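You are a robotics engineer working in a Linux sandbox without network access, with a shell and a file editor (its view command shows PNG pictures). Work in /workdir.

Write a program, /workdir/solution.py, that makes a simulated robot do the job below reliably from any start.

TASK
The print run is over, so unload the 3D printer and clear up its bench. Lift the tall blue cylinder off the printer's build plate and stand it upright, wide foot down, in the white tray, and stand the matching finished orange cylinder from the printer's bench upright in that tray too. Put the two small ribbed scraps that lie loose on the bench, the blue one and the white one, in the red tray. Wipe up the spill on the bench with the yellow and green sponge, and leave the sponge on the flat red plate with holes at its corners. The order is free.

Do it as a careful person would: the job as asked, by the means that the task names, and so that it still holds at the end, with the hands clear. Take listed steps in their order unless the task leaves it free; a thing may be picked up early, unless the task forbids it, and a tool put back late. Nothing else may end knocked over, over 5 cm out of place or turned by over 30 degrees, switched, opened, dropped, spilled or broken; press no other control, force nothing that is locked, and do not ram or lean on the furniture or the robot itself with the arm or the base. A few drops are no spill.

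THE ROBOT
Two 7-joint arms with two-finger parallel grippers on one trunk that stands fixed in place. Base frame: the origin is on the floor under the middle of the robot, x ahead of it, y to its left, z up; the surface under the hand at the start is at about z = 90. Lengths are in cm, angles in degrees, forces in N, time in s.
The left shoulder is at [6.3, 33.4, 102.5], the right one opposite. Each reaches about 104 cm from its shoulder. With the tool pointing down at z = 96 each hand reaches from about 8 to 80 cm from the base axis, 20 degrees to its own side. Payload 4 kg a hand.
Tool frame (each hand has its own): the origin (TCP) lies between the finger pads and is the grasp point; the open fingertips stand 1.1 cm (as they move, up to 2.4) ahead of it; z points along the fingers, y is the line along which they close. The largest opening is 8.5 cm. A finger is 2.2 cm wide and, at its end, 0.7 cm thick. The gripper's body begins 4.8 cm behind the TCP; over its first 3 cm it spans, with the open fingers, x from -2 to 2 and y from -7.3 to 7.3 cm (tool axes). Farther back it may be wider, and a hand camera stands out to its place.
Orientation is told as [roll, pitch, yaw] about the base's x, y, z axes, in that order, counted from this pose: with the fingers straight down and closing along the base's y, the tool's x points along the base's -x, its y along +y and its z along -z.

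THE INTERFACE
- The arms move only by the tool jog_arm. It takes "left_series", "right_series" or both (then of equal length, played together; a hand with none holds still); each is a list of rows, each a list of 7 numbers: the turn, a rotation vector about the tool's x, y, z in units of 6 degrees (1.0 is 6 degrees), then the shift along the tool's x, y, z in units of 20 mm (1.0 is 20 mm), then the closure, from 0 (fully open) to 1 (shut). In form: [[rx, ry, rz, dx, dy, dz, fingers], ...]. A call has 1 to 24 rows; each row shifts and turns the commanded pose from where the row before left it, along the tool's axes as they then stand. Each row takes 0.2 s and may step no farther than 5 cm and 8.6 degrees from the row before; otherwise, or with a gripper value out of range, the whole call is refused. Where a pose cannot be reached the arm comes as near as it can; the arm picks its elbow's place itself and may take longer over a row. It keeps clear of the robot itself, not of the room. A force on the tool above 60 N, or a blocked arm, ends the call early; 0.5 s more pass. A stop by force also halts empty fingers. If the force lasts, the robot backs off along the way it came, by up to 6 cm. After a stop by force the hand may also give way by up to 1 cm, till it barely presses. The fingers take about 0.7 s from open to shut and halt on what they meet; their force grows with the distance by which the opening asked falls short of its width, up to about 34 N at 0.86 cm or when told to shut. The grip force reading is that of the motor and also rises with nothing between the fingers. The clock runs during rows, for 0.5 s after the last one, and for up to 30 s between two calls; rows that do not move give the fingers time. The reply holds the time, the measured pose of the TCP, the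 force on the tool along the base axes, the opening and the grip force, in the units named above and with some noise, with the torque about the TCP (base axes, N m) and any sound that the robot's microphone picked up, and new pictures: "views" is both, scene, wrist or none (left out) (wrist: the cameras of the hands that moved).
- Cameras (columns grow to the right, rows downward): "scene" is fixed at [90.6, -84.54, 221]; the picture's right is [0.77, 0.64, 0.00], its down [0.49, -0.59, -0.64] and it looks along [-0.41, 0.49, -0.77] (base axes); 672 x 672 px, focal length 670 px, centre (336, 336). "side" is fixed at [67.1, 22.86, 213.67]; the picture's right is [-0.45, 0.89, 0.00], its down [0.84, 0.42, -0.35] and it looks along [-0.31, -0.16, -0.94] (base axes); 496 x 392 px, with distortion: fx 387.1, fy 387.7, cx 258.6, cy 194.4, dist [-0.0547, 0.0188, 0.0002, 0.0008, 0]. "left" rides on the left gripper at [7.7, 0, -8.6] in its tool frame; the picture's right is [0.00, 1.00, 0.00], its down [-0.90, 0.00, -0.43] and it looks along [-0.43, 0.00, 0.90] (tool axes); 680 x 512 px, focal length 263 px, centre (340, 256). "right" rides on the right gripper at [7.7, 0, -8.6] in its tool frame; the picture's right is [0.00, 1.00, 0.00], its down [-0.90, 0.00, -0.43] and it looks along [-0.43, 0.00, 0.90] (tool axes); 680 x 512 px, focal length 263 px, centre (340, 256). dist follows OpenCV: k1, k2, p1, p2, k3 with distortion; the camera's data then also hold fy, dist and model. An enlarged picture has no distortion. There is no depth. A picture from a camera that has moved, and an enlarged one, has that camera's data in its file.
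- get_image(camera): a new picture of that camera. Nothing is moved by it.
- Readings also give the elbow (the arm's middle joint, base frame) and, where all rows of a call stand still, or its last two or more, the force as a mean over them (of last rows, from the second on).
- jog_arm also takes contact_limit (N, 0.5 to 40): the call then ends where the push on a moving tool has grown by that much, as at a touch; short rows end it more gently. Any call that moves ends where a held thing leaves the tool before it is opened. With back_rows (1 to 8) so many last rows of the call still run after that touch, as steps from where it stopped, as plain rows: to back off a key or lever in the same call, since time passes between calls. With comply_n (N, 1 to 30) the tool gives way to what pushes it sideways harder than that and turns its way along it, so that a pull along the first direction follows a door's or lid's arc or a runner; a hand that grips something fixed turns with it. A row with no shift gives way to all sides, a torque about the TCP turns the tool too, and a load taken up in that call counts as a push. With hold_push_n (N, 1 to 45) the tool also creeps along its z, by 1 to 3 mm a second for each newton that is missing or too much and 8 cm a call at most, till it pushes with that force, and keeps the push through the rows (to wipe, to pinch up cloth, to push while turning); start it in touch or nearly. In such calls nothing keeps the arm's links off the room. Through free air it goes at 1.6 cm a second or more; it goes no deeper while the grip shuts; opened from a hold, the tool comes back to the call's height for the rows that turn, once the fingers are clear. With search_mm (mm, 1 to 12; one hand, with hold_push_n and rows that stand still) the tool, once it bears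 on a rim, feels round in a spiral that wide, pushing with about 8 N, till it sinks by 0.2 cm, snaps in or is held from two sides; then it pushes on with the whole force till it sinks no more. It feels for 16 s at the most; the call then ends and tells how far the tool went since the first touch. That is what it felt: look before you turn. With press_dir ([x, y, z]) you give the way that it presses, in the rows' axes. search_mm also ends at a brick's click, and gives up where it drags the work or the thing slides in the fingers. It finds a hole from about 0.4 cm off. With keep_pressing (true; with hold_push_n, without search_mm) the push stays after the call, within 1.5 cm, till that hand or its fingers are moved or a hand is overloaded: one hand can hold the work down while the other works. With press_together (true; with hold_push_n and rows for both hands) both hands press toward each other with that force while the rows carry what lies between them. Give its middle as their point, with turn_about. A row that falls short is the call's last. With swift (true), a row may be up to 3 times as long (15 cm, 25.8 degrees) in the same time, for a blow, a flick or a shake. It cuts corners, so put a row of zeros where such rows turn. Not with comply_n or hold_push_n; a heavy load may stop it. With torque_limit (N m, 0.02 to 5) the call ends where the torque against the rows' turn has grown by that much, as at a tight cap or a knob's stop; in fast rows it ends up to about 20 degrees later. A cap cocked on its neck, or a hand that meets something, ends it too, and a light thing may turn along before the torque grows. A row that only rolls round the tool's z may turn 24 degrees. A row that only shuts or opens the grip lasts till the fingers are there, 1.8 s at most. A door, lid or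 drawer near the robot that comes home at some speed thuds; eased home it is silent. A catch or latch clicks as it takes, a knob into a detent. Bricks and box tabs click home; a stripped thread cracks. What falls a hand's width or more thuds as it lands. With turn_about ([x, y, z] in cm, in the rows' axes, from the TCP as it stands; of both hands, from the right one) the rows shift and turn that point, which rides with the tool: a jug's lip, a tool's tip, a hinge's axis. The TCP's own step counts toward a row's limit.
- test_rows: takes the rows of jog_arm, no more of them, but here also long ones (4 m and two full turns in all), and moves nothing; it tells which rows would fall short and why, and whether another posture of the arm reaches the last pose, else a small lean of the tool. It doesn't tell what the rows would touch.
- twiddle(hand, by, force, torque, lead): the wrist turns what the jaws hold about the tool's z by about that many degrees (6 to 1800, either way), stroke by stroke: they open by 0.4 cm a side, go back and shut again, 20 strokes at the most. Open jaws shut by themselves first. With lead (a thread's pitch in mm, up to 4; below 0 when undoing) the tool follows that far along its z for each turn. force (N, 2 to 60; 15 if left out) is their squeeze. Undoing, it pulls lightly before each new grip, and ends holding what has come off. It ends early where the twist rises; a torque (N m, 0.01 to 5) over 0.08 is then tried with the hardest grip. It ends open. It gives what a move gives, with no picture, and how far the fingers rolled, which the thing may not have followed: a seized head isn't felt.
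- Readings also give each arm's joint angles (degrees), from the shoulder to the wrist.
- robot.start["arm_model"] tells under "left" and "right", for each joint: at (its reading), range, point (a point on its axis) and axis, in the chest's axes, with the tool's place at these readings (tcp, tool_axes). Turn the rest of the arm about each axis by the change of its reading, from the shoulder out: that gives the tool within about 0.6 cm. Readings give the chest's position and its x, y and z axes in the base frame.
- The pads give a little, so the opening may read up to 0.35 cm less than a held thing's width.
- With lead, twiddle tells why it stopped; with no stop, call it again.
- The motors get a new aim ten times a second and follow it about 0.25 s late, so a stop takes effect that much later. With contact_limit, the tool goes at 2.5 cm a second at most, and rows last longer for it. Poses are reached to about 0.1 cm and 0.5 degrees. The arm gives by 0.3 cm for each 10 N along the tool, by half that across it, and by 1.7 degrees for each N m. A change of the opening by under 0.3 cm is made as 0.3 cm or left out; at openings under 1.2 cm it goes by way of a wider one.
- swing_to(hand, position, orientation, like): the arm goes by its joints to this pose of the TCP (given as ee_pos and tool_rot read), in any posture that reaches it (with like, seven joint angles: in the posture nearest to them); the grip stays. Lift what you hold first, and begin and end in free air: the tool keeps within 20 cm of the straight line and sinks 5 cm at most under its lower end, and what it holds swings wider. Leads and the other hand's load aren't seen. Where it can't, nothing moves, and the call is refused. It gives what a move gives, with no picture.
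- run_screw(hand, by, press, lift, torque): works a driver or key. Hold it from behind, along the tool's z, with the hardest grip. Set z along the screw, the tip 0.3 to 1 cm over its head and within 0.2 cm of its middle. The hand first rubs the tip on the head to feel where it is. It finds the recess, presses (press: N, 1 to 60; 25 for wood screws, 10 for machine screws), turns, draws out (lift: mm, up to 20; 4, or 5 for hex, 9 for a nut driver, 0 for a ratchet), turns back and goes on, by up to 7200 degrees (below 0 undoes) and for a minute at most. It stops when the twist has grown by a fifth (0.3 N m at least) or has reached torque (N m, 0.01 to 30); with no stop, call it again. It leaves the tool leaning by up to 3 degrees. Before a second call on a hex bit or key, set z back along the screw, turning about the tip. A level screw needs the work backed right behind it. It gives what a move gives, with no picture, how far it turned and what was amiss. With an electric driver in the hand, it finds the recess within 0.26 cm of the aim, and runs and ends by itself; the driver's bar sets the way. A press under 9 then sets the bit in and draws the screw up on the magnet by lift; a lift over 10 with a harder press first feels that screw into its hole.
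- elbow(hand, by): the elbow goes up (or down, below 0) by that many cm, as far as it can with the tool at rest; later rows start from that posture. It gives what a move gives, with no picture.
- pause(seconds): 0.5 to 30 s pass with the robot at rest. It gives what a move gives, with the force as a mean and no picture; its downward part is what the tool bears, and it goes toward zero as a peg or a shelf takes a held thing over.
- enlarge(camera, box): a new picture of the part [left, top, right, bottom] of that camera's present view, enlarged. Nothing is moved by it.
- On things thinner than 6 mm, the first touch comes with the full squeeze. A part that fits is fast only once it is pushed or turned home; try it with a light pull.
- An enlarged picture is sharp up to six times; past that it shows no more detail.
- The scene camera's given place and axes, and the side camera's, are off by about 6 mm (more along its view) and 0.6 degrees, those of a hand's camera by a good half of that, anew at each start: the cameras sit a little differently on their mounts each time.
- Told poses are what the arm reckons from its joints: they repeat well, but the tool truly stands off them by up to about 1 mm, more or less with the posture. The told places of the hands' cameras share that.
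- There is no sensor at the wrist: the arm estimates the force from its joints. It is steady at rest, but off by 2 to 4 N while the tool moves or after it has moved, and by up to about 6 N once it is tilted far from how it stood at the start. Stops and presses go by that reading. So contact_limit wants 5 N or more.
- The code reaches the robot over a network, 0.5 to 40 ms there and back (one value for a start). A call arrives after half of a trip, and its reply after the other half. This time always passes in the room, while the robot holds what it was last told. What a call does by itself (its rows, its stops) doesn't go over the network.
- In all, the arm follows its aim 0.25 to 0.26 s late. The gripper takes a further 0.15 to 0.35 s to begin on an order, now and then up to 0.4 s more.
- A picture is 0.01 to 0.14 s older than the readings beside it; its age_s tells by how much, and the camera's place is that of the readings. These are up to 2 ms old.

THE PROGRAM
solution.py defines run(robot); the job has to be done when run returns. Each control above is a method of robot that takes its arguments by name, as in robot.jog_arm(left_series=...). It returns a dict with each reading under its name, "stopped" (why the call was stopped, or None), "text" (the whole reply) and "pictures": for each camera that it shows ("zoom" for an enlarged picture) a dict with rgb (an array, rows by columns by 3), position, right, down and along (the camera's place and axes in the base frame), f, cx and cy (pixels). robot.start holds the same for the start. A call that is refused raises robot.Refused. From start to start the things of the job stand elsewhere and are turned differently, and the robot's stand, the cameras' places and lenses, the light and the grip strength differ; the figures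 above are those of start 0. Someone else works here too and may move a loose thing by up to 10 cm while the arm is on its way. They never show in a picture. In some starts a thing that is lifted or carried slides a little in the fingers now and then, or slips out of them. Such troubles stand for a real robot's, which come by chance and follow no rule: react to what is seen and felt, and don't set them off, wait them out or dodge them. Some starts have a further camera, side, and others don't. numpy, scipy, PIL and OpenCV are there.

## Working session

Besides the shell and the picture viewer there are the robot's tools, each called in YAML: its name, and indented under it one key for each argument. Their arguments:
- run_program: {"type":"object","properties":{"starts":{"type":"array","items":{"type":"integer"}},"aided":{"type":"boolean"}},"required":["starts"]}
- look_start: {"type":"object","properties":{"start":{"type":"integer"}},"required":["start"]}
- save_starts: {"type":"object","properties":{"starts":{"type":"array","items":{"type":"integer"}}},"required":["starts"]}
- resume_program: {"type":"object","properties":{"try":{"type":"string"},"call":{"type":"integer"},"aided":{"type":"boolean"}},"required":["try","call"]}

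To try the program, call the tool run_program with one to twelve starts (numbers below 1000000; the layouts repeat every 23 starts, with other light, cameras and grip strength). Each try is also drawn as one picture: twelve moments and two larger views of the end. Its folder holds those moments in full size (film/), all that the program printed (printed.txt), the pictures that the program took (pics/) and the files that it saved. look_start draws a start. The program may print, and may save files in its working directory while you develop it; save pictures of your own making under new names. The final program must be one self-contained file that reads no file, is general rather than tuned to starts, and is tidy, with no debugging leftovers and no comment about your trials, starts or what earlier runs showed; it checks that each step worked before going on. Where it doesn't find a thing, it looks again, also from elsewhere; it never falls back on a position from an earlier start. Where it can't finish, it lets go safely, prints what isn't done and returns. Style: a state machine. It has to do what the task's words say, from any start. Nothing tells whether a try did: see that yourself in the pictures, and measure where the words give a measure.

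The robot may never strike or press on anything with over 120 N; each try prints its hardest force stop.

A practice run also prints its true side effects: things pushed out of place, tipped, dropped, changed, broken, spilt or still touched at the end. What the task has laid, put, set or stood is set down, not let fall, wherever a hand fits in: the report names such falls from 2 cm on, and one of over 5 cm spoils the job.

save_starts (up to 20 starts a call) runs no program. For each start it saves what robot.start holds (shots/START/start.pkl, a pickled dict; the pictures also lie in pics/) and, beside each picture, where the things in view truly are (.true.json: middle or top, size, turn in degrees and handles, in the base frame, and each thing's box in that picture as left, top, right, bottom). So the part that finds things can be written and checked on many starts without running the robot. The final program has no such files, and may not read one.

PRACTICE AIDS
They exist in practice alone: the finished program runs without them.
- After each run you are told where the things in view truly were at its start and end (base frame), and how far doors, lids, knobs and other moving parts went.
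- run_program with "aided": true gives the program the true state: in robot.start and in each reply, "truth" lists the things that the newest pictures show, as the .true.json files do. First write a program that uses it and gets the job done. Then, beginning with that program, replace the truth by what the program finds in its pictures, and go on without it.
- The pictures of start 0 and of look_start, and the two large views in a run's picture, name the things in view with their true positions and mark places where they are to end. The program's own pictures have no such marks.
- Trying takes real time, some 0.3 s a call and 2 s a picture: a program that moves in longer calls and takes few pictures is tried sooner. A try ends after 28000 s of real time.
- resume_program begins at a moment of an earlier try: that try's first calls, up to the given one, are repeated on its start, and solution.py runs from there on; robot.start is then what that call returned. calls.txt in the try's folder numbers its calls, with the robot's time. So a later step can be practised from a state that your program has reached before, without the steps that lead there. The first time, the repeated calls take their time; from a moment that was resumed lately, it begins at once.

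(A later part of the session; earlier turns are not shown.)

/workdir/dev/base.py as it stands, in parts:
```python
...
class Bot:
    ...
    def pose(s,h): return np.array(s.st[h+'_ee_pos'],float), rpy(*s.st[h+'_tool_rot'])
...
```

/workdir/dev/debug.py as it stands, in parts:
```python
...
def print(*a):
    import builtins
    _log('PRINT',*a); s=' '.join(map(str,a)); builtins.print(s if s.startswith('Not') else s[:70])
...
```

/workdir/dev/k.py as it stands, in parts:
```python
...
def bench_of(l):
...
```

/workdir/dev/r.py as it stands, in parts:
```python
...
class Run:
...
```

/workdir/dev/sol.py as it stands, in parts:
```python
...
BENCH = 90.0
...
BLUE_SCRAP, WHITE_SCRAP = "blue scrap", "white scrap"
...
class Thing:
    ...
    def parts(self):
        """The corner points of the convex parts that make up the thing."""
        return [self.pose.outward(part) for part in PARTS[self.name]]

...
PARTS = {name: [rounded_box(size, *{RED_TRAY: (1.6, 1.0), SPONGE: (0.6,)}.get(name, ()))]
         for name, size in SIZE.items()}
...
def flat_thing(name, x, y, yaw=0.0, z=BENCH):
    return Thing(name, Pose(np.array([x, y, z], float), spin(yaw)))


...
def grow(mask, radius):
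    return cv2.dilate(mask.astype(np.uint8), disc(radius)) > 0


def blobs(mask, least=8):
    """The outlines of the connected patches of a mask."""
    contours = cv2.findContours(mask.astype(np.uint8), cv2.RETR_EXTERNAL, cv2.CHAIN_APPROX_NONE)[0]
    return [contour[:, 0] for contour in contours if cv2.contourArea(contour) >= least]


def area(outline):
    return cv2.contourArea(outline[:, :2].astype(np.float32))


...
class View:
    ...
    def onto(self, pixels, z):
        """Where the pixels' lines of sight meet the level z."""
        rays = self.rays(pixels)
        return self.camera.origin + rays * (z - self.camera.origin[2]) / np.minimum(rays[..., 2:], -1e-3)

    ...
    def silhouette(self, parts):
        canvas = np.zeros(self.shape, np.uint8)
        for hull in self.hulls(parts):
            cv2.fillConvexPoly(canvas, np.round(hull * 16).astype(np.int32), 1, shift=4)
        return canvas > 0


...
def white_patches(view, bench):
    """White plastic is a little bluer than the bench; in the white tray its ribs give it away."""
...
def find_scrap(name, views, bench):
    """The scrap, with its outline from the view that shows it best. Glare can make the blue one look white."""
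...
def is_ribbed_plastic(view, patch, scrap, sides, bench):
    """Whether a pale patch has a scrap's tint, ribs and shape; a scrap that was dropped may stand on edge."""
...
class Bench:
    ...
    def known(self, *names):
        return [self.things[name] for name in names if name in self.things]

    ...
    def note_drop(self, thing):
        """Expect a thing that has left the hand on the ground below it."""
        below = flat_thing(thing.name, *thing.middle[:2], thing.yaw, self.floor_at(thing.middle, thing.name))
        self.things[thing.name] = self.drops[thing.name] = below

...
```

View /tmp/a.png

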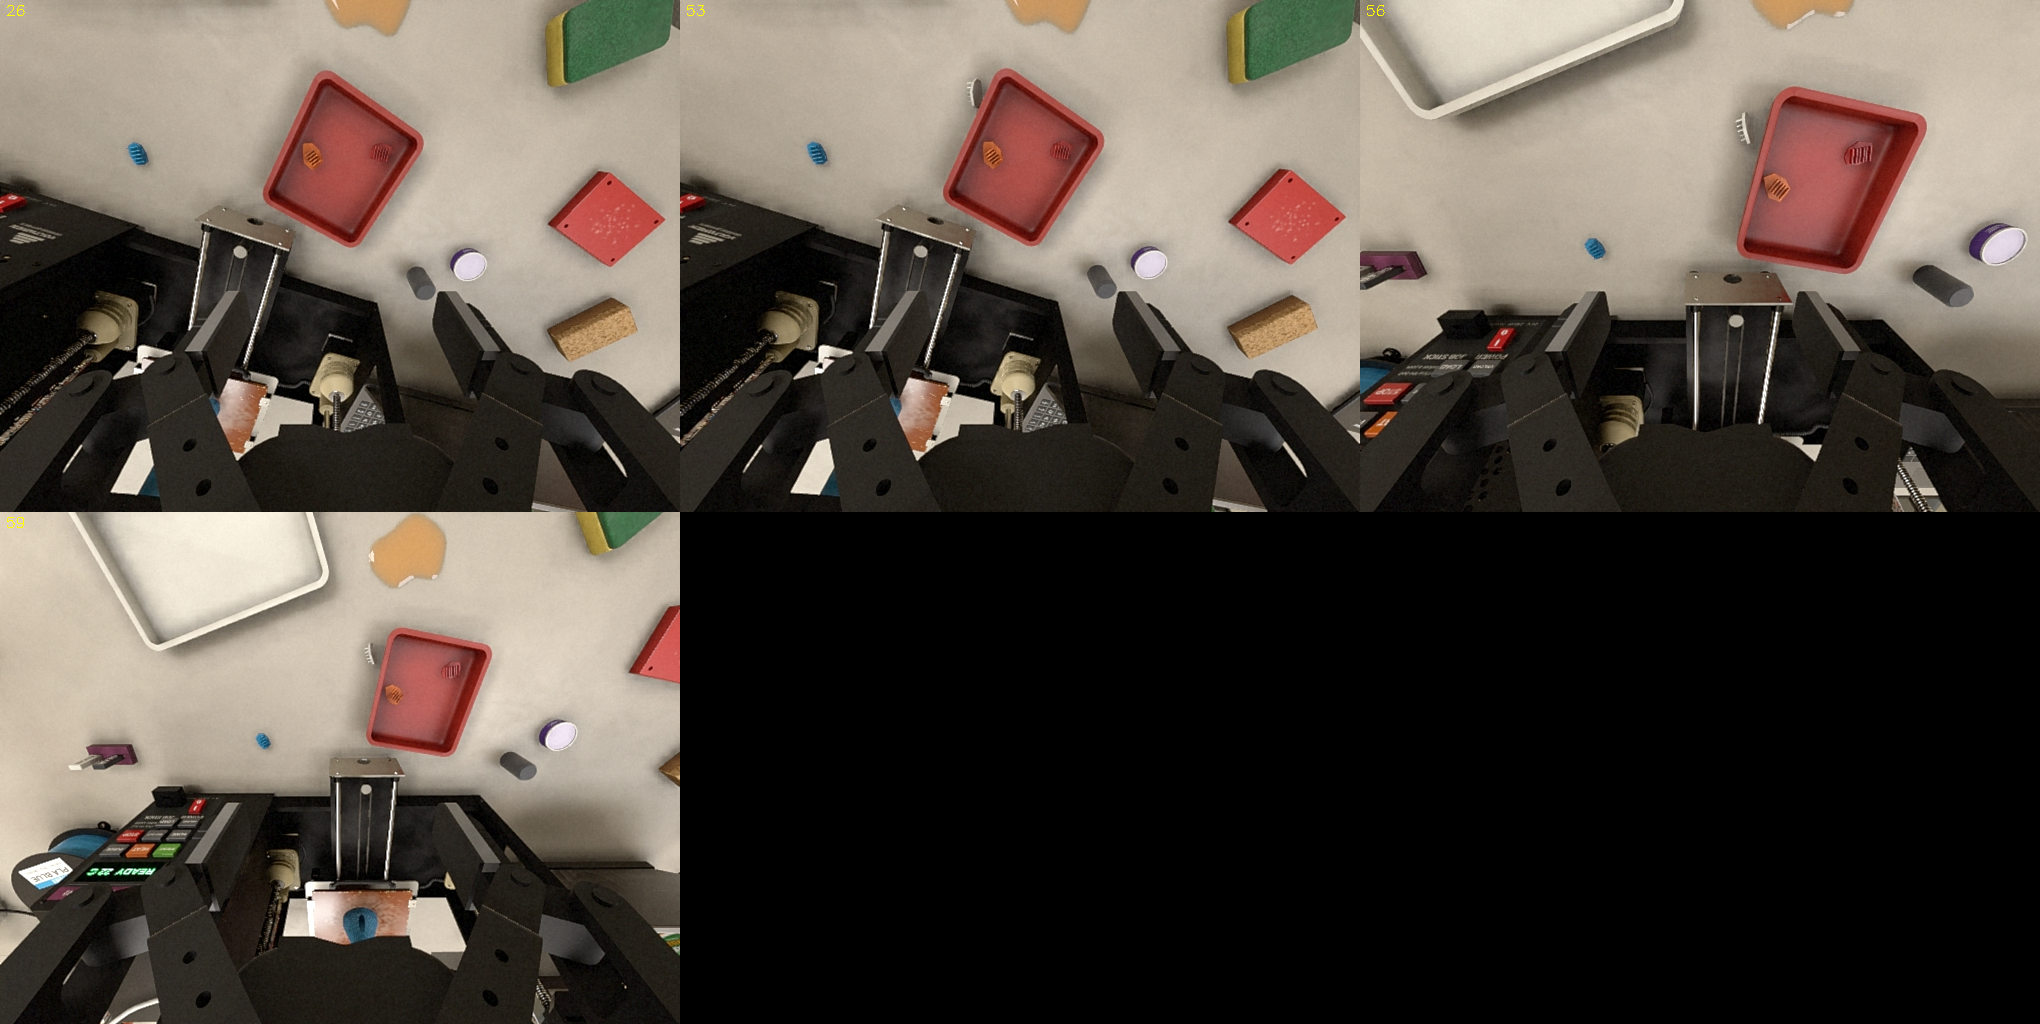

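```bash
cd /workdir && cat src/3_finders.py
```

```text
# ---------------------------------------------------------------------------- finding things

def fallen_cylinder(name, x, y, yaw, z=BENCH):
    """A cylinder on its side, with its foot at (x, y) and its stem toward `yaw`."""
    slope = np.degrees(np.arctan2(FOOT_RADIUS - STEM_RADIUS, CYLINDER_HEIGHT - CYLINDER_PROFILE[1][0]))
    axes = spin(yaw) @ Rotation.from_euler("y", 90 + slope, degrees=True).as_matrix()
    return Thing(name, Pose(np.array([x, y, z + FOOT_RADIUS]), axes))


class Patches:
    """The patches of one colour in some views, against which silhouettes are matched."""

    def __init__(self, views, colour, hidden_by=()):
        self.layers = []
        for view in views:
            known = view.clear & ~grow(view.silhouette(hidden_by), 3)
            mask = grow(view.colour(colour), 1 if colour == "blue" else 0) & known
            self.layers.append((view, mask, known, (2 * blur(mask, 1.0) - 1) * known))

    def hearts(self, z, least, most):
        """The places at level z where the colour fills a circle with a radius in that range."""
        for view, mask, _, _ in self.layers:
            for outline in blobs(mask, 40):
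                patch = cv2.fillPoly(np.zeros(view.shape, np.uint8), [outline], 1)
                inside = cv2.distanceTransform(np.pad(patch, 1), cv2.DIST_L2, 3)[1:-1, 1:-1]
                pixels = np.argwhere(inside > 0.5 * inside.max())
                points = view.onto(pixels[:, ::-1], z)
                scales = view.scale(points)
                radii = inside[tuple(pixels.T)] / scales * (scales > 0.7 * scales.max())
                if least < radii.max() < most:
                    yield points[radii > 0.9 * radii.max()].mean(0)

    def showing(self, thing):
        """The layers in which the thing is in sight."""
        silhouettes = [layer[0].silhouette(thing.parts()) for layer in self.layers]
        return [layer for layer, silhouette in zip(self.layers, silhouettes)
                if (silhouette & layer[1]).sum() > max(0.1 * silhouette.sum(), 0.3 * (silhouette & layer[2]).sum(), 15)]

    @staticmethod
    def overlap(thing, layers):
        parts = thing.parts()
        return sum(weights[view.silhouette(parts)].sum() for view, _, _, weights in layers)

    def fit(self, make, start, steps):
        layers = self.showing(make(*start))
        if not layers:
            return make(*start)
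        for scale in (1.0, 0.4):
            start = optimise(lambda q: self.overlap(make(*q), layers), np.array(start), np.array(steps) * scale)
        return make(*start)

    def quality(self, thing, least_seen=0.55):
        """From 0 to 1: how well the colour fills the thing's silhouette and stops at its edge."""
        marks = []
        for view, mask, known, _ in self.showing(thing):
            parts = thing.parts()
            silhouette = view.silhouette(parts)
            whole = area(cv2.convexHull(np.vstack(view.hulls(parts)))[:, 0]) if len(parts) == 1 else \
                sum(area(hull) for hull in view.hulls(parts)) * 0.85
            seen = (silhouette & known).sum()
            if seen > least_seen * whole:
                near = grow(silhouette, min(1.5 * view.scale(thing.middle), 20))
                marks.append((mask & silhouette).sum() / (seen + (mask & near & ~silhouette).sum()))
        return float(np.mean(sorted(marks)[-2:])) if marks else 0.0


def distinct(points, apart):
    kept = []
    for point in points:
        if all(np.linalg.norm(point - other) > apart for other in kept):
            kept.append(point)
    return kept


def best_match(patches, candidates, good_enough, least_seen=0.55):
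    marked = [(patches.quality(thing, least_seen), thing) for thing in candidates]
    mark, thing = max(marked, key=lambda pair: pair[0], default=(0, None))
    return thing if mark > good_enough else None


def find_box(name, views, bench):
    """The red tray, the plate or the sponge."""
    hiding = (RED_TRAY, SPONGE) if name == PLATE else ()
    patches = Patches(views, COLOUR_OF[name], [part for thing in bench.known(*hiding) for part in thing.parts()])
    _, width, height = SIZE[name]
    for last in bench.known(name, *((SPONGE,) if name == PLATE else ())):
        floor = bench.floor_at(last.middle, name)
        refitted = patches.fit(lambda x, y, turn: flat_thing(name, x, y, 10 * turn, floor),
                               (*last.pose.origin[:2], last.yaw / 10), (0.6, 0.6, 0.4))
        good_enough, least_seen = (0.68, 0.2) if name == PLATE else (0.8, 0.35)
        if moved(last, refitted) < 3 and best_match(patches, [refitted], good_enough, least_seen):
            return refitted
    candidates = []
    least_radius = (0.1 if name == PLATE else 0.33) * width
    for heart in distinct(patches.hearts(BENCH + height, least_radius, 0.8 * width), 3):
        if not bench.in_work_area(heart):
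            continue
        floor = bench.floor_at(heart, name)

        def make(x, y, turn):
            return flat_thing(name, x, y, 10 * turn, floor)
        layers = patches.showing(make(*heart[:2], 0)) or patches.layers
        turn = max(np.arange(0, 18, 1.5), key=lambda turn: patches.overlap(make(*heart[:2], turn), layers))
        for quarter in (0, 9) if name == RED_TRAY else (0,):
            candidates.append(patches.fit(make, (*heart[:2], turn + quarter), (1.5, 1.5, 1.0)))
    return best_match(patches, candidates, 0.72)


def find_cylinder(name, views, bench):
    """A cylinder, on its foot or on its side; the first guess is that it is as it was."""
    patches = Patches(views, COLOUR_OF[name])

    def standing(point, step):
        floor = bench.floor_at(point, name)
        return patches.fit(lambda x, y: flat_thing(name, x, y, 0, floor), point[:2], (step, step))

    def lying(point, guesses, step):
        floor = bench.floor_at(point, name)

        def make(x, y, turn):
            return fallen_cylinder(name, x, y, 10 * turn, floor)
        starts = [(*foot[:2], yaw / 10) for foot, yaw in guesses]
        start = max(starts, key=lambda q: patches.overlap(make(*q), patches.layers))
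        return patches.fit(make, start, (step, step, 0.8 * step))

    for last in bench.known(name):
        as_it_lay = [(last.pose.origin, bearing(last.pose.axes[:, 2]))]
        refitted = standing(last.middle, 0.6) if last.upright else lying(last.middle, as_it_lay, 0.6)
        near, good_enough = (5, 0.8) if last.upright else (2, 0.72)
        if moved(last, refitted) < near and best_match(patches, [refitted], good_enough, least_seen=0.4):
            return refitted
    hearts = [heart for level in (BENCH, BUILD_PLATE) for heart in distinct(patches.hearts(level + 2, 1.3, 4.5), 3)
              if abs(bench.floor_at(heart, name) - level) < 3 and (level > BENCH or bench.in_work_area(heart))]
    upright = [standing(heart, 1.2) for heart in hearts]
    if any(patches.quality(thing, least_seen=0.2) > 0.72 for thing in upright):
        return best_match(patches, upright, 0.72)
    shifts = [(back * heading(yaw), yaw) for back in (2, 6, 10) for yaw in range(0, 360, 20)]
    fallen = [lying(heart, [(heart - shift, yaw) for shift, yaw in shifts], 1.2) for heart in hearts]
    return best_match(patches, upright + fallen, 0.65)


def rim_points(inset):
    """Points along the four sides of the white tray, so far inside its outer edge."""
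    length, width, height = SIZE[WHITE_TRAY]
    along = np.linspace(-1, 1, 14)
    x, y = length / 2 - inset, width / 2 - inset
    return np.array([lattice(along * (length / 2 - 2), [side * y], [height]) for side in (1, -1)]
                    + [lattice([side * x], along * (width / 2 - 2), [height]) for side in (1, -1)])


def find_white_tray(views, bench):
    """The white tray shows by its rim, a pale line with darker walls and shadow on both sides."""
    height = SIZE[WHITE_TRAY][2]
    grid = map_points(BENCH + height)
    pale = [np.minimum(view.grey, 1.5) * (view.saturation < 0.25) for view in views]
    ridges, seen = np.zeros(grid.shape[:2], np.float32), np.zeros(grid.shape[:2], np.float32)
    for view, image in zip(views, pale):
        flat, clear = view.sample(image, grid), view.sees(grid)
        ridge = cv2.morphologyEx(flat, cv2.MORPH_TOPHAT, disc(2)) * (flat > 0.6)
        ridges += np.minimum(ridge, 0.15) * clear
        seen += clear
    ridges = blur(ridges / np.maximum(seen, 1), 0.8) * bench.in_work_area(grid)
    peaks = []
    for yaw in range(0, 180, 4):
        kernel = np.zeros((61, 61), np.float32)
        corners = lattice((-1, 1), (-1, 1), [0])[[0, 1, 3, 2]] * (np.array(SIZE[WHITE_TRAY]) - TRAY_RIM) / 2
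        sixteenths = np.round((corners @ spin(yaw).T)[:, 1::-1] * 32 + 480).astype(np.int32)
        cv2.polylines(kernel, [sixteenths], True, 1.0, shift=4)
        response = cv2.filter2D(ridges, -1, kernel / kernel.sum(), borderType=cv2.BORDER_CONSTANT)
        row, column = np.unravel_index(response.argmax(), response.shape)
        peaks.append((response.max(), MAP_X[row], MAP_Y[column], yaw / 10))
    bands = np.array([rim_points(inset) for inset in (-0.3, TRAY_RIM / 2, TRAY_RIM + 0.3)])

    def ridge_along_rim(q, steps):
        points = flat_thing(WHITE_TRAY, q[0], q[1], 10 * q[2]).pose.outward(bands).reshape(3, -1, 3)
        total = count = 0
        for view, image, clear in steps:
            outer, rim, inner = view.sample(image, points)
            weight = (view.sample(clear, points).min(0) > 0.99) * view.scale(points[1])
            total, count = total + weight * np.clip(2 * rim - outer - inner, -0.3, 0.6), count + weight
        return total.reshape(4, -1), count.reshape(4, -1)

    layers = [(view, image.astype(np.float32), view.clear.astype(np.float32)) for view, image in zip(views, pale)]
    q = optimise(lambda q: ridge_along_rim(q, layers)[0].sum(), np.array(max(peaks)[1:]), (0.3, 0.3, 0.15))
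    total, count = ridge_along_rim(q, layers)
    in_sight, on_rim = count > 0, total > 0.06 * count
    if in_sight.mean() < 0.5 or on_rim.sum() < 0.7 * in_sight.sum() or np.sort(on_rim.sum(1))[1] < 4:
        return None
    return flat_thing(WHITE_TRAY, q[0], q[1], 10 * q[2])


def grown_outline(outline, by):
    spokes = outline - outline.mean(0)
    return outline + by * spokes / np.maximum(np.linalg.norm(spokes, axis=1, keepdims=True), 1e-6)


def local_ground(image, size):
    """The median of an image, with values from 0 to 1, over a window around each pixel."""
    coarse = np.clip(image * 255, 0, 255).astype(np.uint8)
    return cv2.medianBlur(coarse, int(np.clip(size, 15, 151)) | 1).astype(np.float32) / 255


def tray_floor(view, tray, inset):
    """The pixels that show the tray's floor, short of a strip along the walls."""
    length, width, height = SIZE[tray.name]
    corners = lattice((-1, 1), (-1, 1), [0]) * (length / 2 - inset, width / 2 - inset, 0)
    mouth = lattice((-1, 1), (-1, 1), [1]) * (length / 2 - TRAY_RIM, width / 2 - TRAY_RIM, height)
    return view.silhouette([tray.pose.outward(corners + 0.8 * UP)]) & view.silhouette([tray.pose.outward(mouth)])


def white_patches(view, bench):
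    """White plastic is a little bluer than the bench; in the white tray its ribs give it away."""
    scale = view.bench_scale
    pale = (view.saturation < 0.27) & (view.value > 0.3) & view.clear
    blueness = 0.5 + (view.rgb[..., 2] - view.rgb[..., 0]) / (view.grey + 0.05)
    bench_like = pale & (view.value > 0.6) & (np.abs(blueness - 0.5) < 0.15)
    filled = blur(blueness * bench_like, scale) / np.maximum(blur(bench_like, scale), 1e-3)
    ground = local_ground(np.where(bench_like, blueness, filled), 6 * scale)
    mask = (blur(blueness, max(0.8, 0.08 * scale)) > ground + 0.03) & ~grow(view.saturation > 0.4, 0.35 * scale)
    for tray in bench.known(WHITE_TRAY):
        rough = np.abs(view.grey / 2 - local_ground(view.grey / 2, 5 * scale)) > 0.06
        mask = np.where(view.silhouette(tray.parts()), rough & tray_floor(view, tray, 2.2), mask)
    for tray in bench.known(RED_TRAY):
        mask |= tray_floor(view, tray, TRAY_WALL) & ~grow(view.colour("blue"), 0.3 * scale)
    mask = cv2.morphologyEx((mask & pale).astype(np.uint8), cv2.MORPH_CLOSE, disc(0.2 * scale))
    return cv2.morphologyEx(mask, cv2.MORPH_OPEN, disc(0.2 * scale)) > 0


def blue_patches(view):
    """Blue plastic, with the gaps closed that glare leaves between its ribs."""
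    return cv2.morphologyEx(view.colour("blue").astype(np.uint8), cv2.MORPH_CLOSE, disc(0.22 * view.bench_scale)) > 0


def find_scrap(name, views, bench):
    """The scrap, with its outline from the view that shows it best. Glare can make the blue one look white."""
    marked = scrap_like(name, views, bench, pale=False) if name == BLUE_SCRAP else []
    if not marked:
        marked = [(mark, scrap) for mark, scrap in scrap_like(name, views, bench, pale=True)
                  if any(moved(blue, scrap) < 1.3 for blue in bench.known(BLUE_SCRAP)) == (name == BLUE_SCRAP)]
    for last in bench.known(name):
        marked = [(mark + (moved(last, scrap) < 2.5) - 2 * (moved(last, scrap) > 15), scrap) for mark, scrap in marked]
    return max(marked, key=lambda pair: pair[0], default=(0, None))[1]


def scrap_like(name, views, bench, pale):
    """All pale or all blue patches of a scrap's size, each as (mark, scrap)."""
    marked = []
    for view in views:
        mask = white_patches(view, bench) if pale else blue_patches(view)
        accounted = grow(view.silhouette([part for thing in bench.known(*PARTS) if thing.name != name
                                          for part in thing.parts()]), 4)
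        for pixels in blobs(mask, 15):
            floor = bench.floor_at(view.onto(pixels.mean(0), BENCH + 0.5), name)
            outline = view.onto(cv2.convexHull(pixels)[:, 0], floor + 0.5)
            (x, y), sides, yaw = cv2.minAreaRect(outline[:, :2].astype(np.float32))
            scrap = flat_thing(name, x, y, yaw + 90 * (sides[1] > sides[0]), floor)
            scrap.outline = outline
            fits = (0.7 if pale else 1.0) < area(outline) < 9 and max(sides) < 4.6
            if not (fits and bench.in_work_area(scrap.middle) and view.sees(grown_outline(outline, 0.3)).all()):
                continue
            patch = cv2.fillPoly(np.zeros(view.shape, np.uint8), [pixels], 1) > 0
            scale = view.scale(scrap.middle)
            around = grow(patch, min(1.3 * scale, 30)) & ~grow(patch, min(0.4 * scale, 10))
            plain = (((view.saturation < 0.2) & (view.value > 0.5) & ~mask) | accounted)[around & view.clear].mean()
            solid = patch.sum() > 0.75 * area(cv2.convexHull(pixels)[:, 0])
            if not pale or (plain > 0.9 and solid and is_ribbed_plastic(view, patch, scrap, sorted(sides), bench)):
                marked.append((np.log(scale) + plain - 1.5 * abs(np.log(area(outline) / 4.8)), scrap))
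    return marked


def is_ribbed_plastic(view, patch, scrap, sides, bench):
    """Whether a pale patch has a scrap's tint, ribs and shape; a scrap that was dropped may stand on edge."""
    beside = [block for block in bench.clutter if block.distance(scrap.middle) > 0]
    if hidden_share(view.camera.origin, scrap.middle[None], beside) > 0:
        return False
    red, green, _ = view.rgb[patch].mean(0)
    white = (view.saturation[patch] < 0.27).mean() > 0.8 and (red < green + 0.01 or scrap.pose.origin[2] > BENCH)
    flat = area(scrap.outline) > 2.2 and sides[0] > 1.3
    dropped = scrap.name in bench.drops and moved(bench.drops[scrap.name], scrap) < 15
    on_edge = dropped and sides[0] > 0.45 and 1.5 < sides[1] < 3.2
    beyond_doubt = flat and all(tray.depth_in(scrap.middle) < -1.5 for tray in bench.known(WHITE_TRAY))
    fine_detail = np.abs(view.grey - blur(view.grey, max(1.2, 0.15 * view.scale(scrap.middle))))
    ribs = view.grey[patch].std() if beyond_doubt else fine_detail[patch].mean()
    return white and (flat or on_edge) and ribs > 0.04 * view.grey[patch].mean()


def find_spill(views, bench):
    """A smooth amber patch that lies flat on the bench."""
    marked = []
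    for view in views:
        for pixels in blobs(view.colour("amber"), 60):
            outline = view.onto(cv2.convexHull(pixels)[:, 0], BENCH)
            core = cv2.erode(cv2.fillPoly(np.zeros(view.shape, np.uint8), [pixels], 1), disc(3)) > 0
            if not (core.any() and bench.in_work_area(outline).all() and view.sees(grown_outline(outline, 0.5)).all()):
                continue
            hue, saturation, value = (np.median(channel[core]) for channel in (view.hue, view.saturation, view.value))
            grain = np.median(np.abs(blur(view.grey, 1) - blur(view.grey, 3))[core]) / value
            oddness = 2 * abs(np.log(max(area(outline), 1) / SPILL_AREA)) + 40 * grain
            if 25 < hue < 39 and 0.3 < saturation < 0.68 and value > 0.65 and oddness < 1.35:
                spill = flat_thing(SPILL, *outline.mean(0)[:2])
                spill.outline = outline
                marked.append((0.3 * np.log(view.scale(spill.middle)) - oddness, spill))
    return max(marked, key=lambda pair: pair[0], default=(0, None))[1]


def find_printer(views):
    """The printer shows by its green button, with an orange one beside it and a red one beyond and below."""
    marked = []
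    for view in views:
        for pixels in blobs(view.colour("green"), 20):
            button = view.onto(cv2.convexHull(pixels)[:, 0], PRINT_BUTTON[2]).mean(0)
            for _ in range(3):
                rays = view.rays(cv2.convexHull(pixels)[:, 0])
                face = view.camera.origin + rays * (button[0] - view.camera.origin[0]) / np.maximum(rays[:, :1], 1e-3)
                button = view.onto(view.project((face.min(0) + face.max(0)) / 2), PRINT_BUTTON[2])
            _, width, height = np.ptp(face, axis=0)
            if not (1.9 < width < 3.6 and 1.2 < height < 3.2 and view.sees(face).all()):
                continue
            spots = lattice([0], (-0.8, 0, 0.8), (-0.55, 0.55))
            warm = (view.hue > -15) & (view.hue < 32) & (view.saturation > 0.4) & (view.value > 0.2)
            heat, stop = (view.sample(warm, button + spots + at).mean() for at in ((0, -3.2, 0), (0, -6.4, -2.8)))
            if heat > 0.5 and stop > 0.5:
                marked.append((view.scale(button), flat_thing(PRINTER, *(button - PRINT_BUTTON)[:2], 0, 0)))
    return max(marked, key=lambda pair: pair[0], default=(0, None))[1]


def find_in_hand(view, thing):
    """Where a held thing is now: it can only slide between the pads and swivel about their axis."""
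    in_tool = view.tool.inverse() @ thing.pose

    def make(x, z, turn):
        slip = Pose(np.array([x, 0, z]), Rotation.from_euler("y", 10 * turn, degrees=True).as_matrix())
        return Thing(thing.name, view.tool @ slip @ in_tool)
    glossy_tip = [thing.pose.outward(ring(1.8, CYLINDER_HEIGHT - 0.4))] if thing.name in CYLINDERS else []
    patches = Patches([view], COLOUR_OF[thing.name], glossy_tip)
    fitted = patches.fit(make, (0, 0, 0), (0.5, 0.5, 0.4))
    before, after = (patches.quality(guess, least_seen=0.1) for guess in (thing, fitted))
    if after < 0.55:
        return None
    return fitted if after > before + 0.08 else thing


def find_litter(view, tray, apart_from):
    """Blocks around whatever lies in the red tray, apart from the given scraps."""
    scale = float(view.scale(tray.middle))
    ribs = blur(np.abs(blur(view.grey, 0.6) - blur(view.grey, 0.15 * scale)), 0.2 * scale)
    rough = ribs > 0.019 * blur(view.grey, 1.5 * scale)
    mask = cv2.morphologyEx(rough.astype(np.uint8), cv2.MORPH_CLOSE, disc(0.3 * scale))
    mask = (cv2.erode(mask, disc(0.25 * scale)) > 0) & tray_floor(view, tray, 1.6) & view.clear
    mask &= ~grow(view.silhouette([scrap.outline for scrap in apart_from]), 0.35 * scale)
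    mask = cv2.morphologyEx(mask.astype(np.uint8), cv2.MORPH_OPEN, disc(0.25 * scale))
    outlines = [view.onto(pixels, BENCH + 1) for pixels in blobs(mask)]
    return [block_around(outline, BENCH + 1.5) for outline in outlines if 0.8 < area(outline) < 30]


def block_around(points, top):
    (x, y), sides, yaw = cv2.minAreaRect(points[:, :2].astype(np.float32))
    return Block(np.array([x, y]), yaw, np.array(sides) / 2, BENCH, top, 0.2)


def spill_remains(view, spill):
    """The points of the spill's place that are still stained, and the share of the place that was seen."""
    outline = grown_outline(spill.outline, 2.0)
    points = points_within(outline, 0.4)
    warmth = blur((view.rgb[..., 0] - view.rgb[..., 2]) / (view.grey + 0.05), 1.5)
    around = grown_outline(spill.outline, 3.0)
    usual = np.median(view.sample(warmth, np.vstack([around, points])))
    amber = (view.hue > 18) & (view.hue < 45) & (view.saturation < 0.7) & (view.value > 0.5)
    stained = cv2.morphologyEx((amber & (warmth > min(usual, 0.05) + 0.07)).astype(np.uint8), cv2.MORPH_OPEN, disc(2))
    seen = view.sees(points)
    return points[seen & (view.sample(stained, points) > 0.5)], view.sees(points_within(spill.outline, 0.4)).mean()


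def points_within(outline, step):
    polygon = cv2.convexHull(outline[:, :2].astype(np.float32))
    low, high = outline.min(0), outline.max(0)
    grid = lattice(np.arange(low[0], high[0] + step, step), np.arange(low[1], high[1] + step, step), [BENCH])
    return grid[[cv2.pointPolygonTest(polygon, (x, y), False) >= 0 for x, y, _ in grid]]


class Bench:
    """What is known about the bench and the things on it."""

    def __init__(self):
        self.things, self.drops = {}, {}
        self.bare = np.zeros((len(MAP_X), len(MAP_Y)), bool)
        self.strange = np.zeros_like(self.bare)
        self.clutter, self.litter = [], []

    def known(self, *names):
        return [self.things[name] for name in names if name in self.things]

    @property
    def safe_x(self):
        """From here on, a thing that falls will stay on the bench."""
        return self.things[PRINTER].pose.origin[0] + BENCH_FRONT + 10

    def in_work_area(self, points):
        front = self.things[PRINTER].pose.origin[0] + PRINTER_FRONT if PRINTER in self.things else 55
        return (points[..., 0] > MAP_X[0]) & (points[..., 0] < front + 2)

    def floor_at(self, point, name):
        """The height at which the named thing would rest at that place."""
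        for printer in self.known(PRINTER):
            if name in CYLINDERS and np.abs(point - printer.pose.origin)[:2].max() < 10:
                return BUILD_PLATE
        for under in self.known(*TRAYS, PLATE) if name not in (*TRAYS, PLATE) else ():
            if under.depth_in(point) > (TRAY_WALL if under.name in TRAYS else 0):
                return BENCH + (SIZE[PLATE][2] if under.name == PLATE else TRAY_FLOOR)
        return BENCH

    def find(self, name, views):
        if name == PRINTER:
            return find_printer(views)
        if name == WHITE_TRAY:
            return find_white_tray(views, self)
        if name == SPILL:
            return find_spill(views, self)
        return (find_cylinder if name in CYLINDERS else find_scrap if name in SCRAPS else find_box)(name, views, self)

    def locate(self, name, views):
        """Look for a thing in the views and note where it is."""
        thing = self.find(name, views)
        if thing is not None:
            self.things[name] = thing
        return thing

    def note_drop(self, thing):
        """Expect a thing that has left the hand on the ground below it."""
        below = flat_thing(thing.name, *thing.middle[:2], thing.yaw, self.floor_at(thing.middle, thing.name))
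        self.things[thing.name] = self.drops[thing.name] = below

    def note_moves(self, view, but):
        """Take in bulky things that this view shows to be somewhere else than they were."""
        for old in self.known(RED_TRAY, SPONGE, PLATE, WHITE_TRAY, *CYLINDERS):
            in_sight = view.sees(old.middle[None])[0] and view.scale(old.middle) > 5
            if old.name not in but and in_sight and self.in_work_area(old.middle):
                new = self.find(old.name, [view])
                if new is not None and 1.5 < np.linalg.norm(new.middle - old.middle) < 16:
                    self.things[old.name] = new

    def note_ground(self, view):
        """Map where the bench is bare, and put blocks around things that are no part of the job."""
        grid = map_points(BENCH)
        parts = [part for thing in self.known(*PARTS) for part in thing.parts()]
        accounted = grow(view.silhouette(parts + [spill.outline for spill in self.known(SPILL)]), 7)
        plain = (view.saturation < 0.2) & (view.value > 0.5)
        steep = np.linalg.norm(grid - view.camera.origin, axis=-1) < 1.8 * (view.camera.origin[2] - BENCH)
        seen = view.sees(grid) & steep & (view.sample(accounted, grid) < 0.5)
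        self.bare |= seen & (view.sample(plain, grid) > 0.5)
        self.strange |= seen & (view.sample(plain, grid) <= 0.5)
        left = self.strange & ~self.bare & self.in_work_area(grid + (4, 0, 0))
        fixed = [block for printer in self.known(PRINTER) for block in printer.blocks()]
        left &= clearance(grid[..., None, :], fixed + self.covers()) > 2.5
        left = cv2.morphologyEx(left.astype(np.uint8), cv2.MORPH_OPEN, disc(1))
        outlines = [grid[pixels[:, 1], pixels[:, 0]] for pixels in blobs(left, 6)]
        on_bench = grow(self.bare, 2)
        self.clutter = [block_around(outline, BENCH + 6.5) for outline, pixels in zip(outlines, blobs(left, 6))
                        if area(outline) < 150 and on_bench[pixels[:, 1], pixels[:, 0]].mean() > 0.3]

    def blocks(self, *but):
        """Everything that is in the way, apart from the named things."""
        blocks = [block for thing in self.things.values() if thing.name not in but for block in thing.blocks()]
        own = [thing.pose.origin for thing in self.known(*but)]
        clutter = [block for block in self.clutter if all(block.distance(point + 0.5 * UP) > 0 for point in own)]
        return blocks + clutter + self.litter

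    def covers(self):
        """Blocks over the ground that the trays, the plate and the spill take up."""
        outlines = [thing.parts()[0] for thing in self.known(*TRAYS, PLATE)]
        outlines += [spill.outline for spill in self.known(SPILL)]
        return [block_around(outline, BENCH + 1) for outline in outlines]

    def ways_into_the_open(self, scrap):
        """Shifts that slide the scrap over the bench, those with the most room around them first."""
        blocks, marked = self.blocks(scrap.name), []
        for way in 7 * ring(1, 0, 24):
            track = scrap.middle + np.linspace(0.2, 1, 9)[:, None] * way
            rooms = clearance(track[:, None], blocks, 7)
            on_bench = self.bare[np.abs(MAP_X - track[-1, 0]).argmin(), np.abs(MAP_Y - track[-1, 1]).argmin()]
            if rooms.min() > 0.9 and rooms[1:].min() > 1.4 and on_bench:
                marked.append((rooms.sum(), way))
        return [way for _, way in sorted(marked, key=lambda pair: -pair[0])]

    def bare_spots(self, radius):
        """Places on the bench with nothing on them within that radius."""
        free = cv2.erode(cv2.morphologyEx(self.bare.astype(np.uint8), cv2.MORPH_CLOSE, disc(1)), disc(2 * radius))
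        spots = map_points(BENCH)[::6, ::6][free[::6, ::6] > 0]
        spots = spots[self.in_work_area(spots + (radius + 2, 0, 0))]
        return spots[clearance(spots[:, None], self.blocks() + self.covers(), radius + 1) > radius]
```

```bash
cd /workdir && cat dev/t11.py dev/t12.py dev/t8.py dev/hook.py dev/r.py
```

```text
from r import *
from k import bench_of
run=sys.argv[1]; R=Run(run); lay=int(run.split('start')[1])%23
pt=np.array([float(x) for x in sys.argv[2].split(',')])
o=[]
for n in map(int,sys.argv[3:]):
    v=R.view(n); b=bench_of(lay); m=white_patches(v,b)
    c=v.project(pt).round().astype(int)
    sl=np.s_[max(c[1]-30,0):c[1]+30,max(c[0]-30,0):c[0]+30]
    im=np.clip(v.rgb[sl]*200,0,255).astype('uint8')[...,::-1]
    bl=0.5+(v.rgb[...,2]-v.rgb[...,0])/(v.grey+0.05)
    bb=np.clip((bl[sl]-0.5)*1200+128,0,255).astype('uint8')
    mm=(m[sl]*255).astype('uint8')
    t=np.vstack([cv2.resize(x if x.ndim==3 else np.dstack([x]*3),(240,240),interpolation=cv2.INTER_NEAREST) for x in (im,bb,mm)]); o.append(t)
    for px in blobs(m,5):
        ol=v.onto(cv2.convexHull(px)[:,0],BENCH+.5)
        if np.linalg.norm((ol.mean(0)-pt)[:2])<3:
            patch=cv2.fillPoly(np.zeros(v.shape,np.uint8),[px],1)>0
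            print(n,'area',round(area(ol),2),np.round(cv2.minAreaRect(ol[:,:2].astype('float32'))[1],2),'fill',round(patch.sum()/area(cv2.convexHull(px)[:,0]),2),'rib',round(v.grey[patch].std()/v.grey[patch].mean(),3),v.rgb[patch].mean(0).round(3))
cv2.imwrite('/tmp/a.png',np.hstack(o))
"""stats of pale candidates over all views"""
from r import *
from k import bench_of
from multiprocessing import Pool
def one(d):
    name=d.split('/')[-1]; lay=int(name.split('start')[1])%23; R=Run(name); out=[]
    b=bench_of(lay); ws=b.things.pop(WHITE_SCRAP); bs=b.things.pop(BLUE_SCRAP)
    for n in R.info:
        if R.info[n]['hand'] not in R.mounts: continue
        view=R.view(n)
        if view.held is not None: continue
        mask=white_patches(view,b)
        accounted = grow(view.silhouette([part for thing in b.known(*PARTS) for part in thing.parts()]), 4)
        for pixels in blobs(mask,15):
            floor = b.floor_at(view.onto(pixels.mean(0), BENCH + 0.5), WHITE_SCRAP)
            outline = view.onto(cv2.convexHull(pixels)[:, 0], floor + 0.5)
            (x, y), sides, yaw = cv2.minAreaRect(outline[:, :2].astype(np.float32))
            scrap = flat_thing(WHITE_SCRAP, x, y, yaw + 90 * (sides[1] > sides[0]), floor)
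            if not (b.in_work_area(scrap.middle) and 0.5 < area(outline) < 9 and max(sides) < 4.6): continue
            patch = cv2.fillPoly(np.zeros(view.shape, np.uint8), [pixels], 1) > 0
            scale = view.scale(scrap.middle)
            around = grow(patch, min(1.3 * scale, 30)) & ~grow(patch, min(0.4 * scale, 10))
            if not view.sees(grown_outline(outline, 0.3)).all(): continue
            plain = (((view.saturation < 0.2) & (view.value > 0.5) & ~mask) | accounted)[around & view.clear].mean()
            red, green, blue = view.rgb[patch].mean(0)
            white = (view.saturation[patch] < 0.27).mean() > 0.8 and (red < green + 0.01 or floor > BENCH)
            rib = view.grey[patch].std()/ view.grey[patch].mean()
            solid=patch.sum()/area(cv2.convexHull(pixels)[:, 0])
            if not(white and plain>.9 and rib>.04 and solid>.75): continue
            fine=np.abs(view.grey-blur(view.grey,max(1.2,0.15*scale)))[patch].mean()/view.grey[patch].mean()
            kind='TRUE' if moved(ws,scrap)<2 else 'blue' if moved(bs,scrap)<2 else 'redtray' if b.things[RED_TRAY].depth_in(scrap.middle)>0 else 'whitetray' if b.things[WHITE_TRAY].depth_in(scrap.middle)>-1.5 else 'other'
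            rel=scrap.middle-b.things[PRINTER].pose.origin
            out.append((kind,name,n,rel[:2].round(),round(area(outline),1),round(min(sides),1),round(max(sides),1),round(float(scale),1),round(float(rib),3),round(float(fine),3),round(float(view.grey[patch].mean()),2),round(float(blue-red),3),round(float(np.percentile(view.grey[patch],90)/np.median(view.grey[around&view.clear])),2)))
    return out
if __name__=='__main__':
    ds=sorted(d for p in sys.argv[1:] for d in glob.glob(f'/workdir/runs/{p}*'))
    res=[r for o in Pool(6).map(one,ds) for r in o]
    pickle.dump(res,open('/tmp/cand.pkl','wb'))
"""replay all close scrap finds of recorded runs"""
from r import *
from k import bench_of
import re
from multiprocessing import Pool
def one(d):
    name=d.split('/')[-1]; lay=int(name.split('start')[1])%23; R=Run(name); out=[]; n=None; st=''
    for l in open(d+'/log.txt'):
        if l.startswith('=='): st=l.split()[1]
        m=re.match(r' look (\d+)_',l)
        if m: n=int(m[1])
        m=re.match(r'  find (\w+ scrap) (None|\[.*?\])',l)
        if m and st!='SURVEY':
            old=None if m[2]=='None' else np.array(m[2][1:-1].split(),float)
            b=bench_of(lay); del b.things[BLUE_SCRAP],b.things[WHITE_SCRAP]
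            t=find_scrap(m[1],[R.view(n)],b)
            out.append((name,n,st,m[1],old,None if t is None else t.pose.origin,t and area(t.outline)))
    return out
if __name__=='__main__':
    ds=sorted(d for p in sys.argv[1:] for d in glob.glob(f'/workdir/runs/{p}*'))
    res=[r for o in Pool(6).map(one,ds) for r in o]; e=[]
    for name,n,st,w,old,new,a in res:
        if old is None or new is None or np.linalg.norm((old-new)[:2])>0.25: print(name,n,st,w,old,new,a and round(a,1))
        else: e.append(np.linalg.norm((old-new)[:2]))
    print(len(res),np.mean(e))
_sv=Job.survey
def _survey(self):
    r=_sv(self); self.bench.note_drop(flat_thing(WHITE_SCRAP,36.3,-30.2,0)); self.slipped.add(WHITE_SCRAP)
    self.done|={SPONGE,BLUE_CYLINDER,ORANGE_CYLINDER,BLUE_SCRAP}; return r
Job.survey=_survey
Job.inspect=lambda self: State.FINISH
_init=Job.__init__
def _i(self,robot):
    _init(self,robot)
    for a in self.arms:
        a.closure=1.0; a.fingers(FULLY_OPEN)
    self.first_views={}
Job.__init__=_i
"""replay views of a run: from r import *; R=Run('009'); v=R.view(175)"""
from d import *
import glob,pickle
class Run:
    def __init__(s,name):
        s.dir=glob.glob(f'/workdir/runs/{name}*')[0]
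        V=pickle.load(open(s.dir+'/views.pkl','rb'))['views']
        fs=sorted((f for f in glob.glob(s.dir+'/pics/*.png') if not f.split('/')[-1].startswith('000')),key=lambda f:int(f.split('/')[-1].split('_')[0]))
        s.info={v['n']:dict(v,file=f) for v,f in zip(V,fs)}
        s.mounts={v['hand']:v['mount'] for v in V if v['mount'] is not None}
        s.t={int(l.split()[0]):float(l.split()[1]) for l in open(s.dir+'/calls.txt') if l.split()[0].isdigit()}
    def view(s,n):
        i=s.info[n]; v=fview(i['file'],i['width'],Pose(*s.mounts[i['hand']]))
        v.held=None if i['held'] is None else Thing(i['held'][0],v.tool@Pose(*i['held'][1:]))
        return v
```

```bash
cd /workdir/dev && python3 t11.py 033_start225 35.3,8.6,90.9 53 56 59 62 65 68 71; cat k.py | head -30
```

```text
53 area 0.17 [0.48 0.45] fill 1.38 rib 0.115 [1.06 1.08 1.1 ]
56 area 1.09 [1.73 0.82] fill 1.01 rib 0.252 [0.93 0.95 0.97]
59 area 1.18 [2.28 0.63] fill 0.97 rib 0.106 [0.93 0.96 0.99]
62 area 0.85 [2.08 0.56] fill 1.14 rib 0.153 [0.98 1.01 1.04]
65 area 1.13 [2.04 0.7 ] fill 0.84 rib 0.137 [1.02 1.05 1.08]
68 area 0.8 [2.34 0.46] fill 0.96 rib 0.094 [1.05 1.08 1.1 ]
"""kinematic mock for planning tests"""
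from d import *
START=pickle.load(open('/workdir/shots/0/start.pkl','rb'))
class FakeRobot:
    class Refused(Exception): pass
    start=START
def bench_of(l):
    b=Bench(); T=TRUTH[l]; c=T['blue cylinder']['centre']
    b.things[PRINTER]=flat_thing(PRINTER,c[0],c[1],0,0)
    for n,k in TN.items():
        if k not in T: continue
        t=T[k]; y=t.get('yaw') or 0
        if n==SPONGE:
            cc=np.array(t['corners']); y=bearing(cc[1]-cc[0]) if np.linalg.norm((cc[1]-cc[0])[:2])>7.5 else bearing(cc[2]-cc[1])
        b.things[n]=flat_thing(n,*t['centre'][:2],y,BUILD_PLATE if n==BLUE_CYLINDER else BENCH)
        if n in SCRAPS: b.things[n].outline=b.things[n].pose.outward(ring(1,0.5,8)*(1.35,1.05,1))
    b.things[SPILL]=flat_thing(SPILL,c[0]-54.3,c[1]+5.3); b.things[SPILL].outline=b.things[SPILL].pose.outward(ring(3.8,0))
    b.clutter=[Block(np.array([c[0]+x,c[1]+y]),0,h,90,96.5,.2) for x,y,h in ((-28.3,-40.2,(3,1.5)),(-26.8,24.8,(1.2,1.2)),(-31.3,30.8,(1.8,1.8)),(-27,58,(4,5.4)))]
    g=map_points(BENCH); b.bare=(g[...,0]>c[0]-63)&(g[...,0]<c[0]-21)
    return b
def job_of(l):
    j=Job.__new__(Job); j.arms=[Arm(FakeRobot,h) for h in ('right','left')]; j.bench=bench_of(l)
    j.arm,j.name,j.plan=j.arms[0],None,None; j.done,j.slipped,j.tries=set(),set(),Counter(); j.wiped=False
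    for a in j.arms: put(a,a.pose_of(np.array([23,a.side*58,124,100,0,0.])))
    return j
def put(a,pose):
    a.tool=pose; a.joints=list(a.joints); a.joints[6]=a.side*(180-a.stance(pose)[3])
    reach=a.wrist(pose)-a.shoulder; span=np.linalg.norm(reach); n=unit(np.cross(UP,reach)); al=(UPPER_ARM**2-FOREARM**2+span**2)/(2*span)
    a.elbow=a.shoulder+(al*reach+np.sqrt(max(0,UPPER_ARM**2-al**2))*np.cross(reach,n))/span
ROWS=[0]
```

View /tmp/a.png

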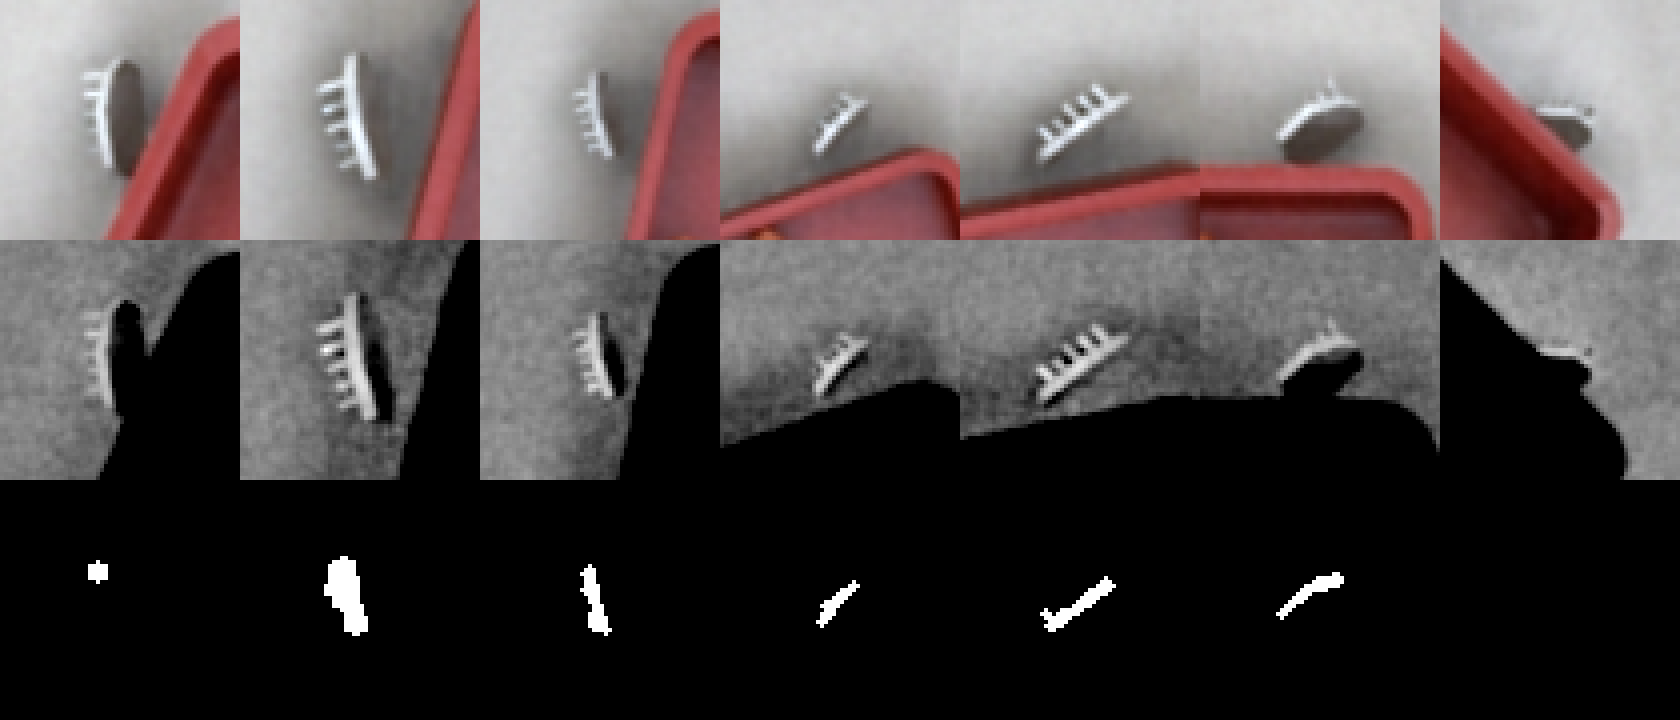

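```bash
cd /workdir/dev && cat > t13.py <<'EOF'
from r import *
from k import bench_of
run=sys.argv[1]; R=Run(run); lay=int(run.split('start')[1])%23
pt=np.array([float(x) for x in sys.argv[2].split(',')])
for n in map(int,sys.argv[3:]):
    view=R.view(n); b=bench_of(lay); b.things.pop(WHITE_SCRAP); b.note_drop(flat_thing(WHITE_SCRAP,pt[0]+3,pt[1]-3,0)); name=WHITE_SCRAP
    mask=white_patches(view,b)
    accounted = grow(view.silhouette([part for thing in b.known(*PARTS) if thing.name != name for part in thing.parts()]), 4)
    for pixels in blobs(mask,15):
        outline = view.onto(cv2.convexHull(pixels)[:, 0], BENCH + 0.5)
        if np.linalg.norm((outline.mean(0)-pt)[:2])>3: continue
        (x, y), sides, yaw = cv2.minAreaRect(outline[:, :2].astype(np.float32))
        scrap = flat_thing(name, x, y, yaw + 90 * (sides[1] > sides[0]), BENCH); scrap.outline=outline
        patch = cv2.fillPoly(np.zeros(view.shape, np.uint8), [pixels], 1) > 0
        scale = view.scale(scrap.middle)
        around = grow(patch, min(1.3 * scale, 30)) & ~grow(patch, min(0.4 * scale, 10))
        plain = (((view.saturation < 0.2) & (view.value > 0.5) & ~mask) | accounted)[around & view.clear].mean()
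        plain2 = (((view.saturation < 0.3) & (view.value > 0.25) & ~mask) | accounted)[around & view.clear].mean()
        print(n,(round(x,1),round(y,1)),'area',round(area(outline),2),np.round(sides,2),'plain',round(plain,2),round(plain2,2),'ribbed',is_ribbed_plastic(view,patch,scrap,sorted(sides),b))
    print(n,'->',(t:=find_scrap(name,[view],b)) and t.pose.origin)
EOF
python3 t13.py 033_start225 35.3,8.6,90.9 53 56 59 62 65 68; cat ../runs/033_start225/printed.txt | head -30; grep -n "find white" ../runs/033_start225/log.txt | grep -v None
```

```text
53 -> None
56 (35.2, 8.3) area 1.09 [1.73 0.82] plain 0.78 1.0 ribbed True
56 -> None
59 (35.4, 8.3) area 1.18 [2.28 0.63] plain 0.83 1.0 ribbed True
59 -> None
62 (35.5, 8.6) area 0.85 [2.08 0.56] plain 0.84 1.0 ribbed True
62 -> None
65 (35.4, 8.8) area 1.13 [2.04 0.7 ] plain 0.8 1.0 ribbed True
65 -> None
68 (35.7, 8.2) area 0.8 [2.34 0.46] plain 0.82 1.0 ribbed True
68 -> None
carry (white scrap): stopped in row 24 (right hand): the held thing le
find (white scrap): the white scrap is nowhere to be seen
find (white scrap): the white scrap is nowhere to be seen
find (white scrap): the white scrap is nowhere to be seen
Not done: the white scrap is not in the red tray.
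16:  find white tray [ 23.21 -11.19  90.  ] yaw 108 | []
21:  find white scrap [ 18.96 -52.01  90.  ] yaw 65 area 5.1 | [[((2.9), ([ 19., -52.]), 5.1), ((2.8), ([ 19., -52.]), 4.6), ((2.7), ([ 19., -52.]), 4.3)]]
33:  find white scrap [ 18.88 -51.86  90.  ] yaw 72 area 4.7 | [[((3.2), ([ 19., -52.]), 4.7)]]
39:  find white scrap [ 18.87 -51.83  90.  ] yaw 70 area 5.0 | [[((3.6), ([ 19., -52.]), 5.0)]]
152:  find white tray [ 23.2  -10.72  90.  ] yaw 108 | []
182:  find white tray [ 23.16 -10.68  90.  ] yaw 108 | []
249:  find white scrap [ 6.97 35.06 90.  ] yaw 91 area 5.4 | [[((2.6), ([ 7., 35.]), 5.4)]]
253:  find white scrap [ 6.53 34.74 90.  ] yaw 57 area 3.6 | [[((2.4), ([ 7., 35.]), 3.6)]]
267:  find white scrap [ 6.54 33.53 90.  ] yaw 82 area 4.9 | [[((2.7), ([ 7., 34.]), 4.9), ((2.4), ([ 5., 30.]), 6.0)]]
282:  find white tray [ 23.24 -10.64  90.  ] yaw 108 | []
```

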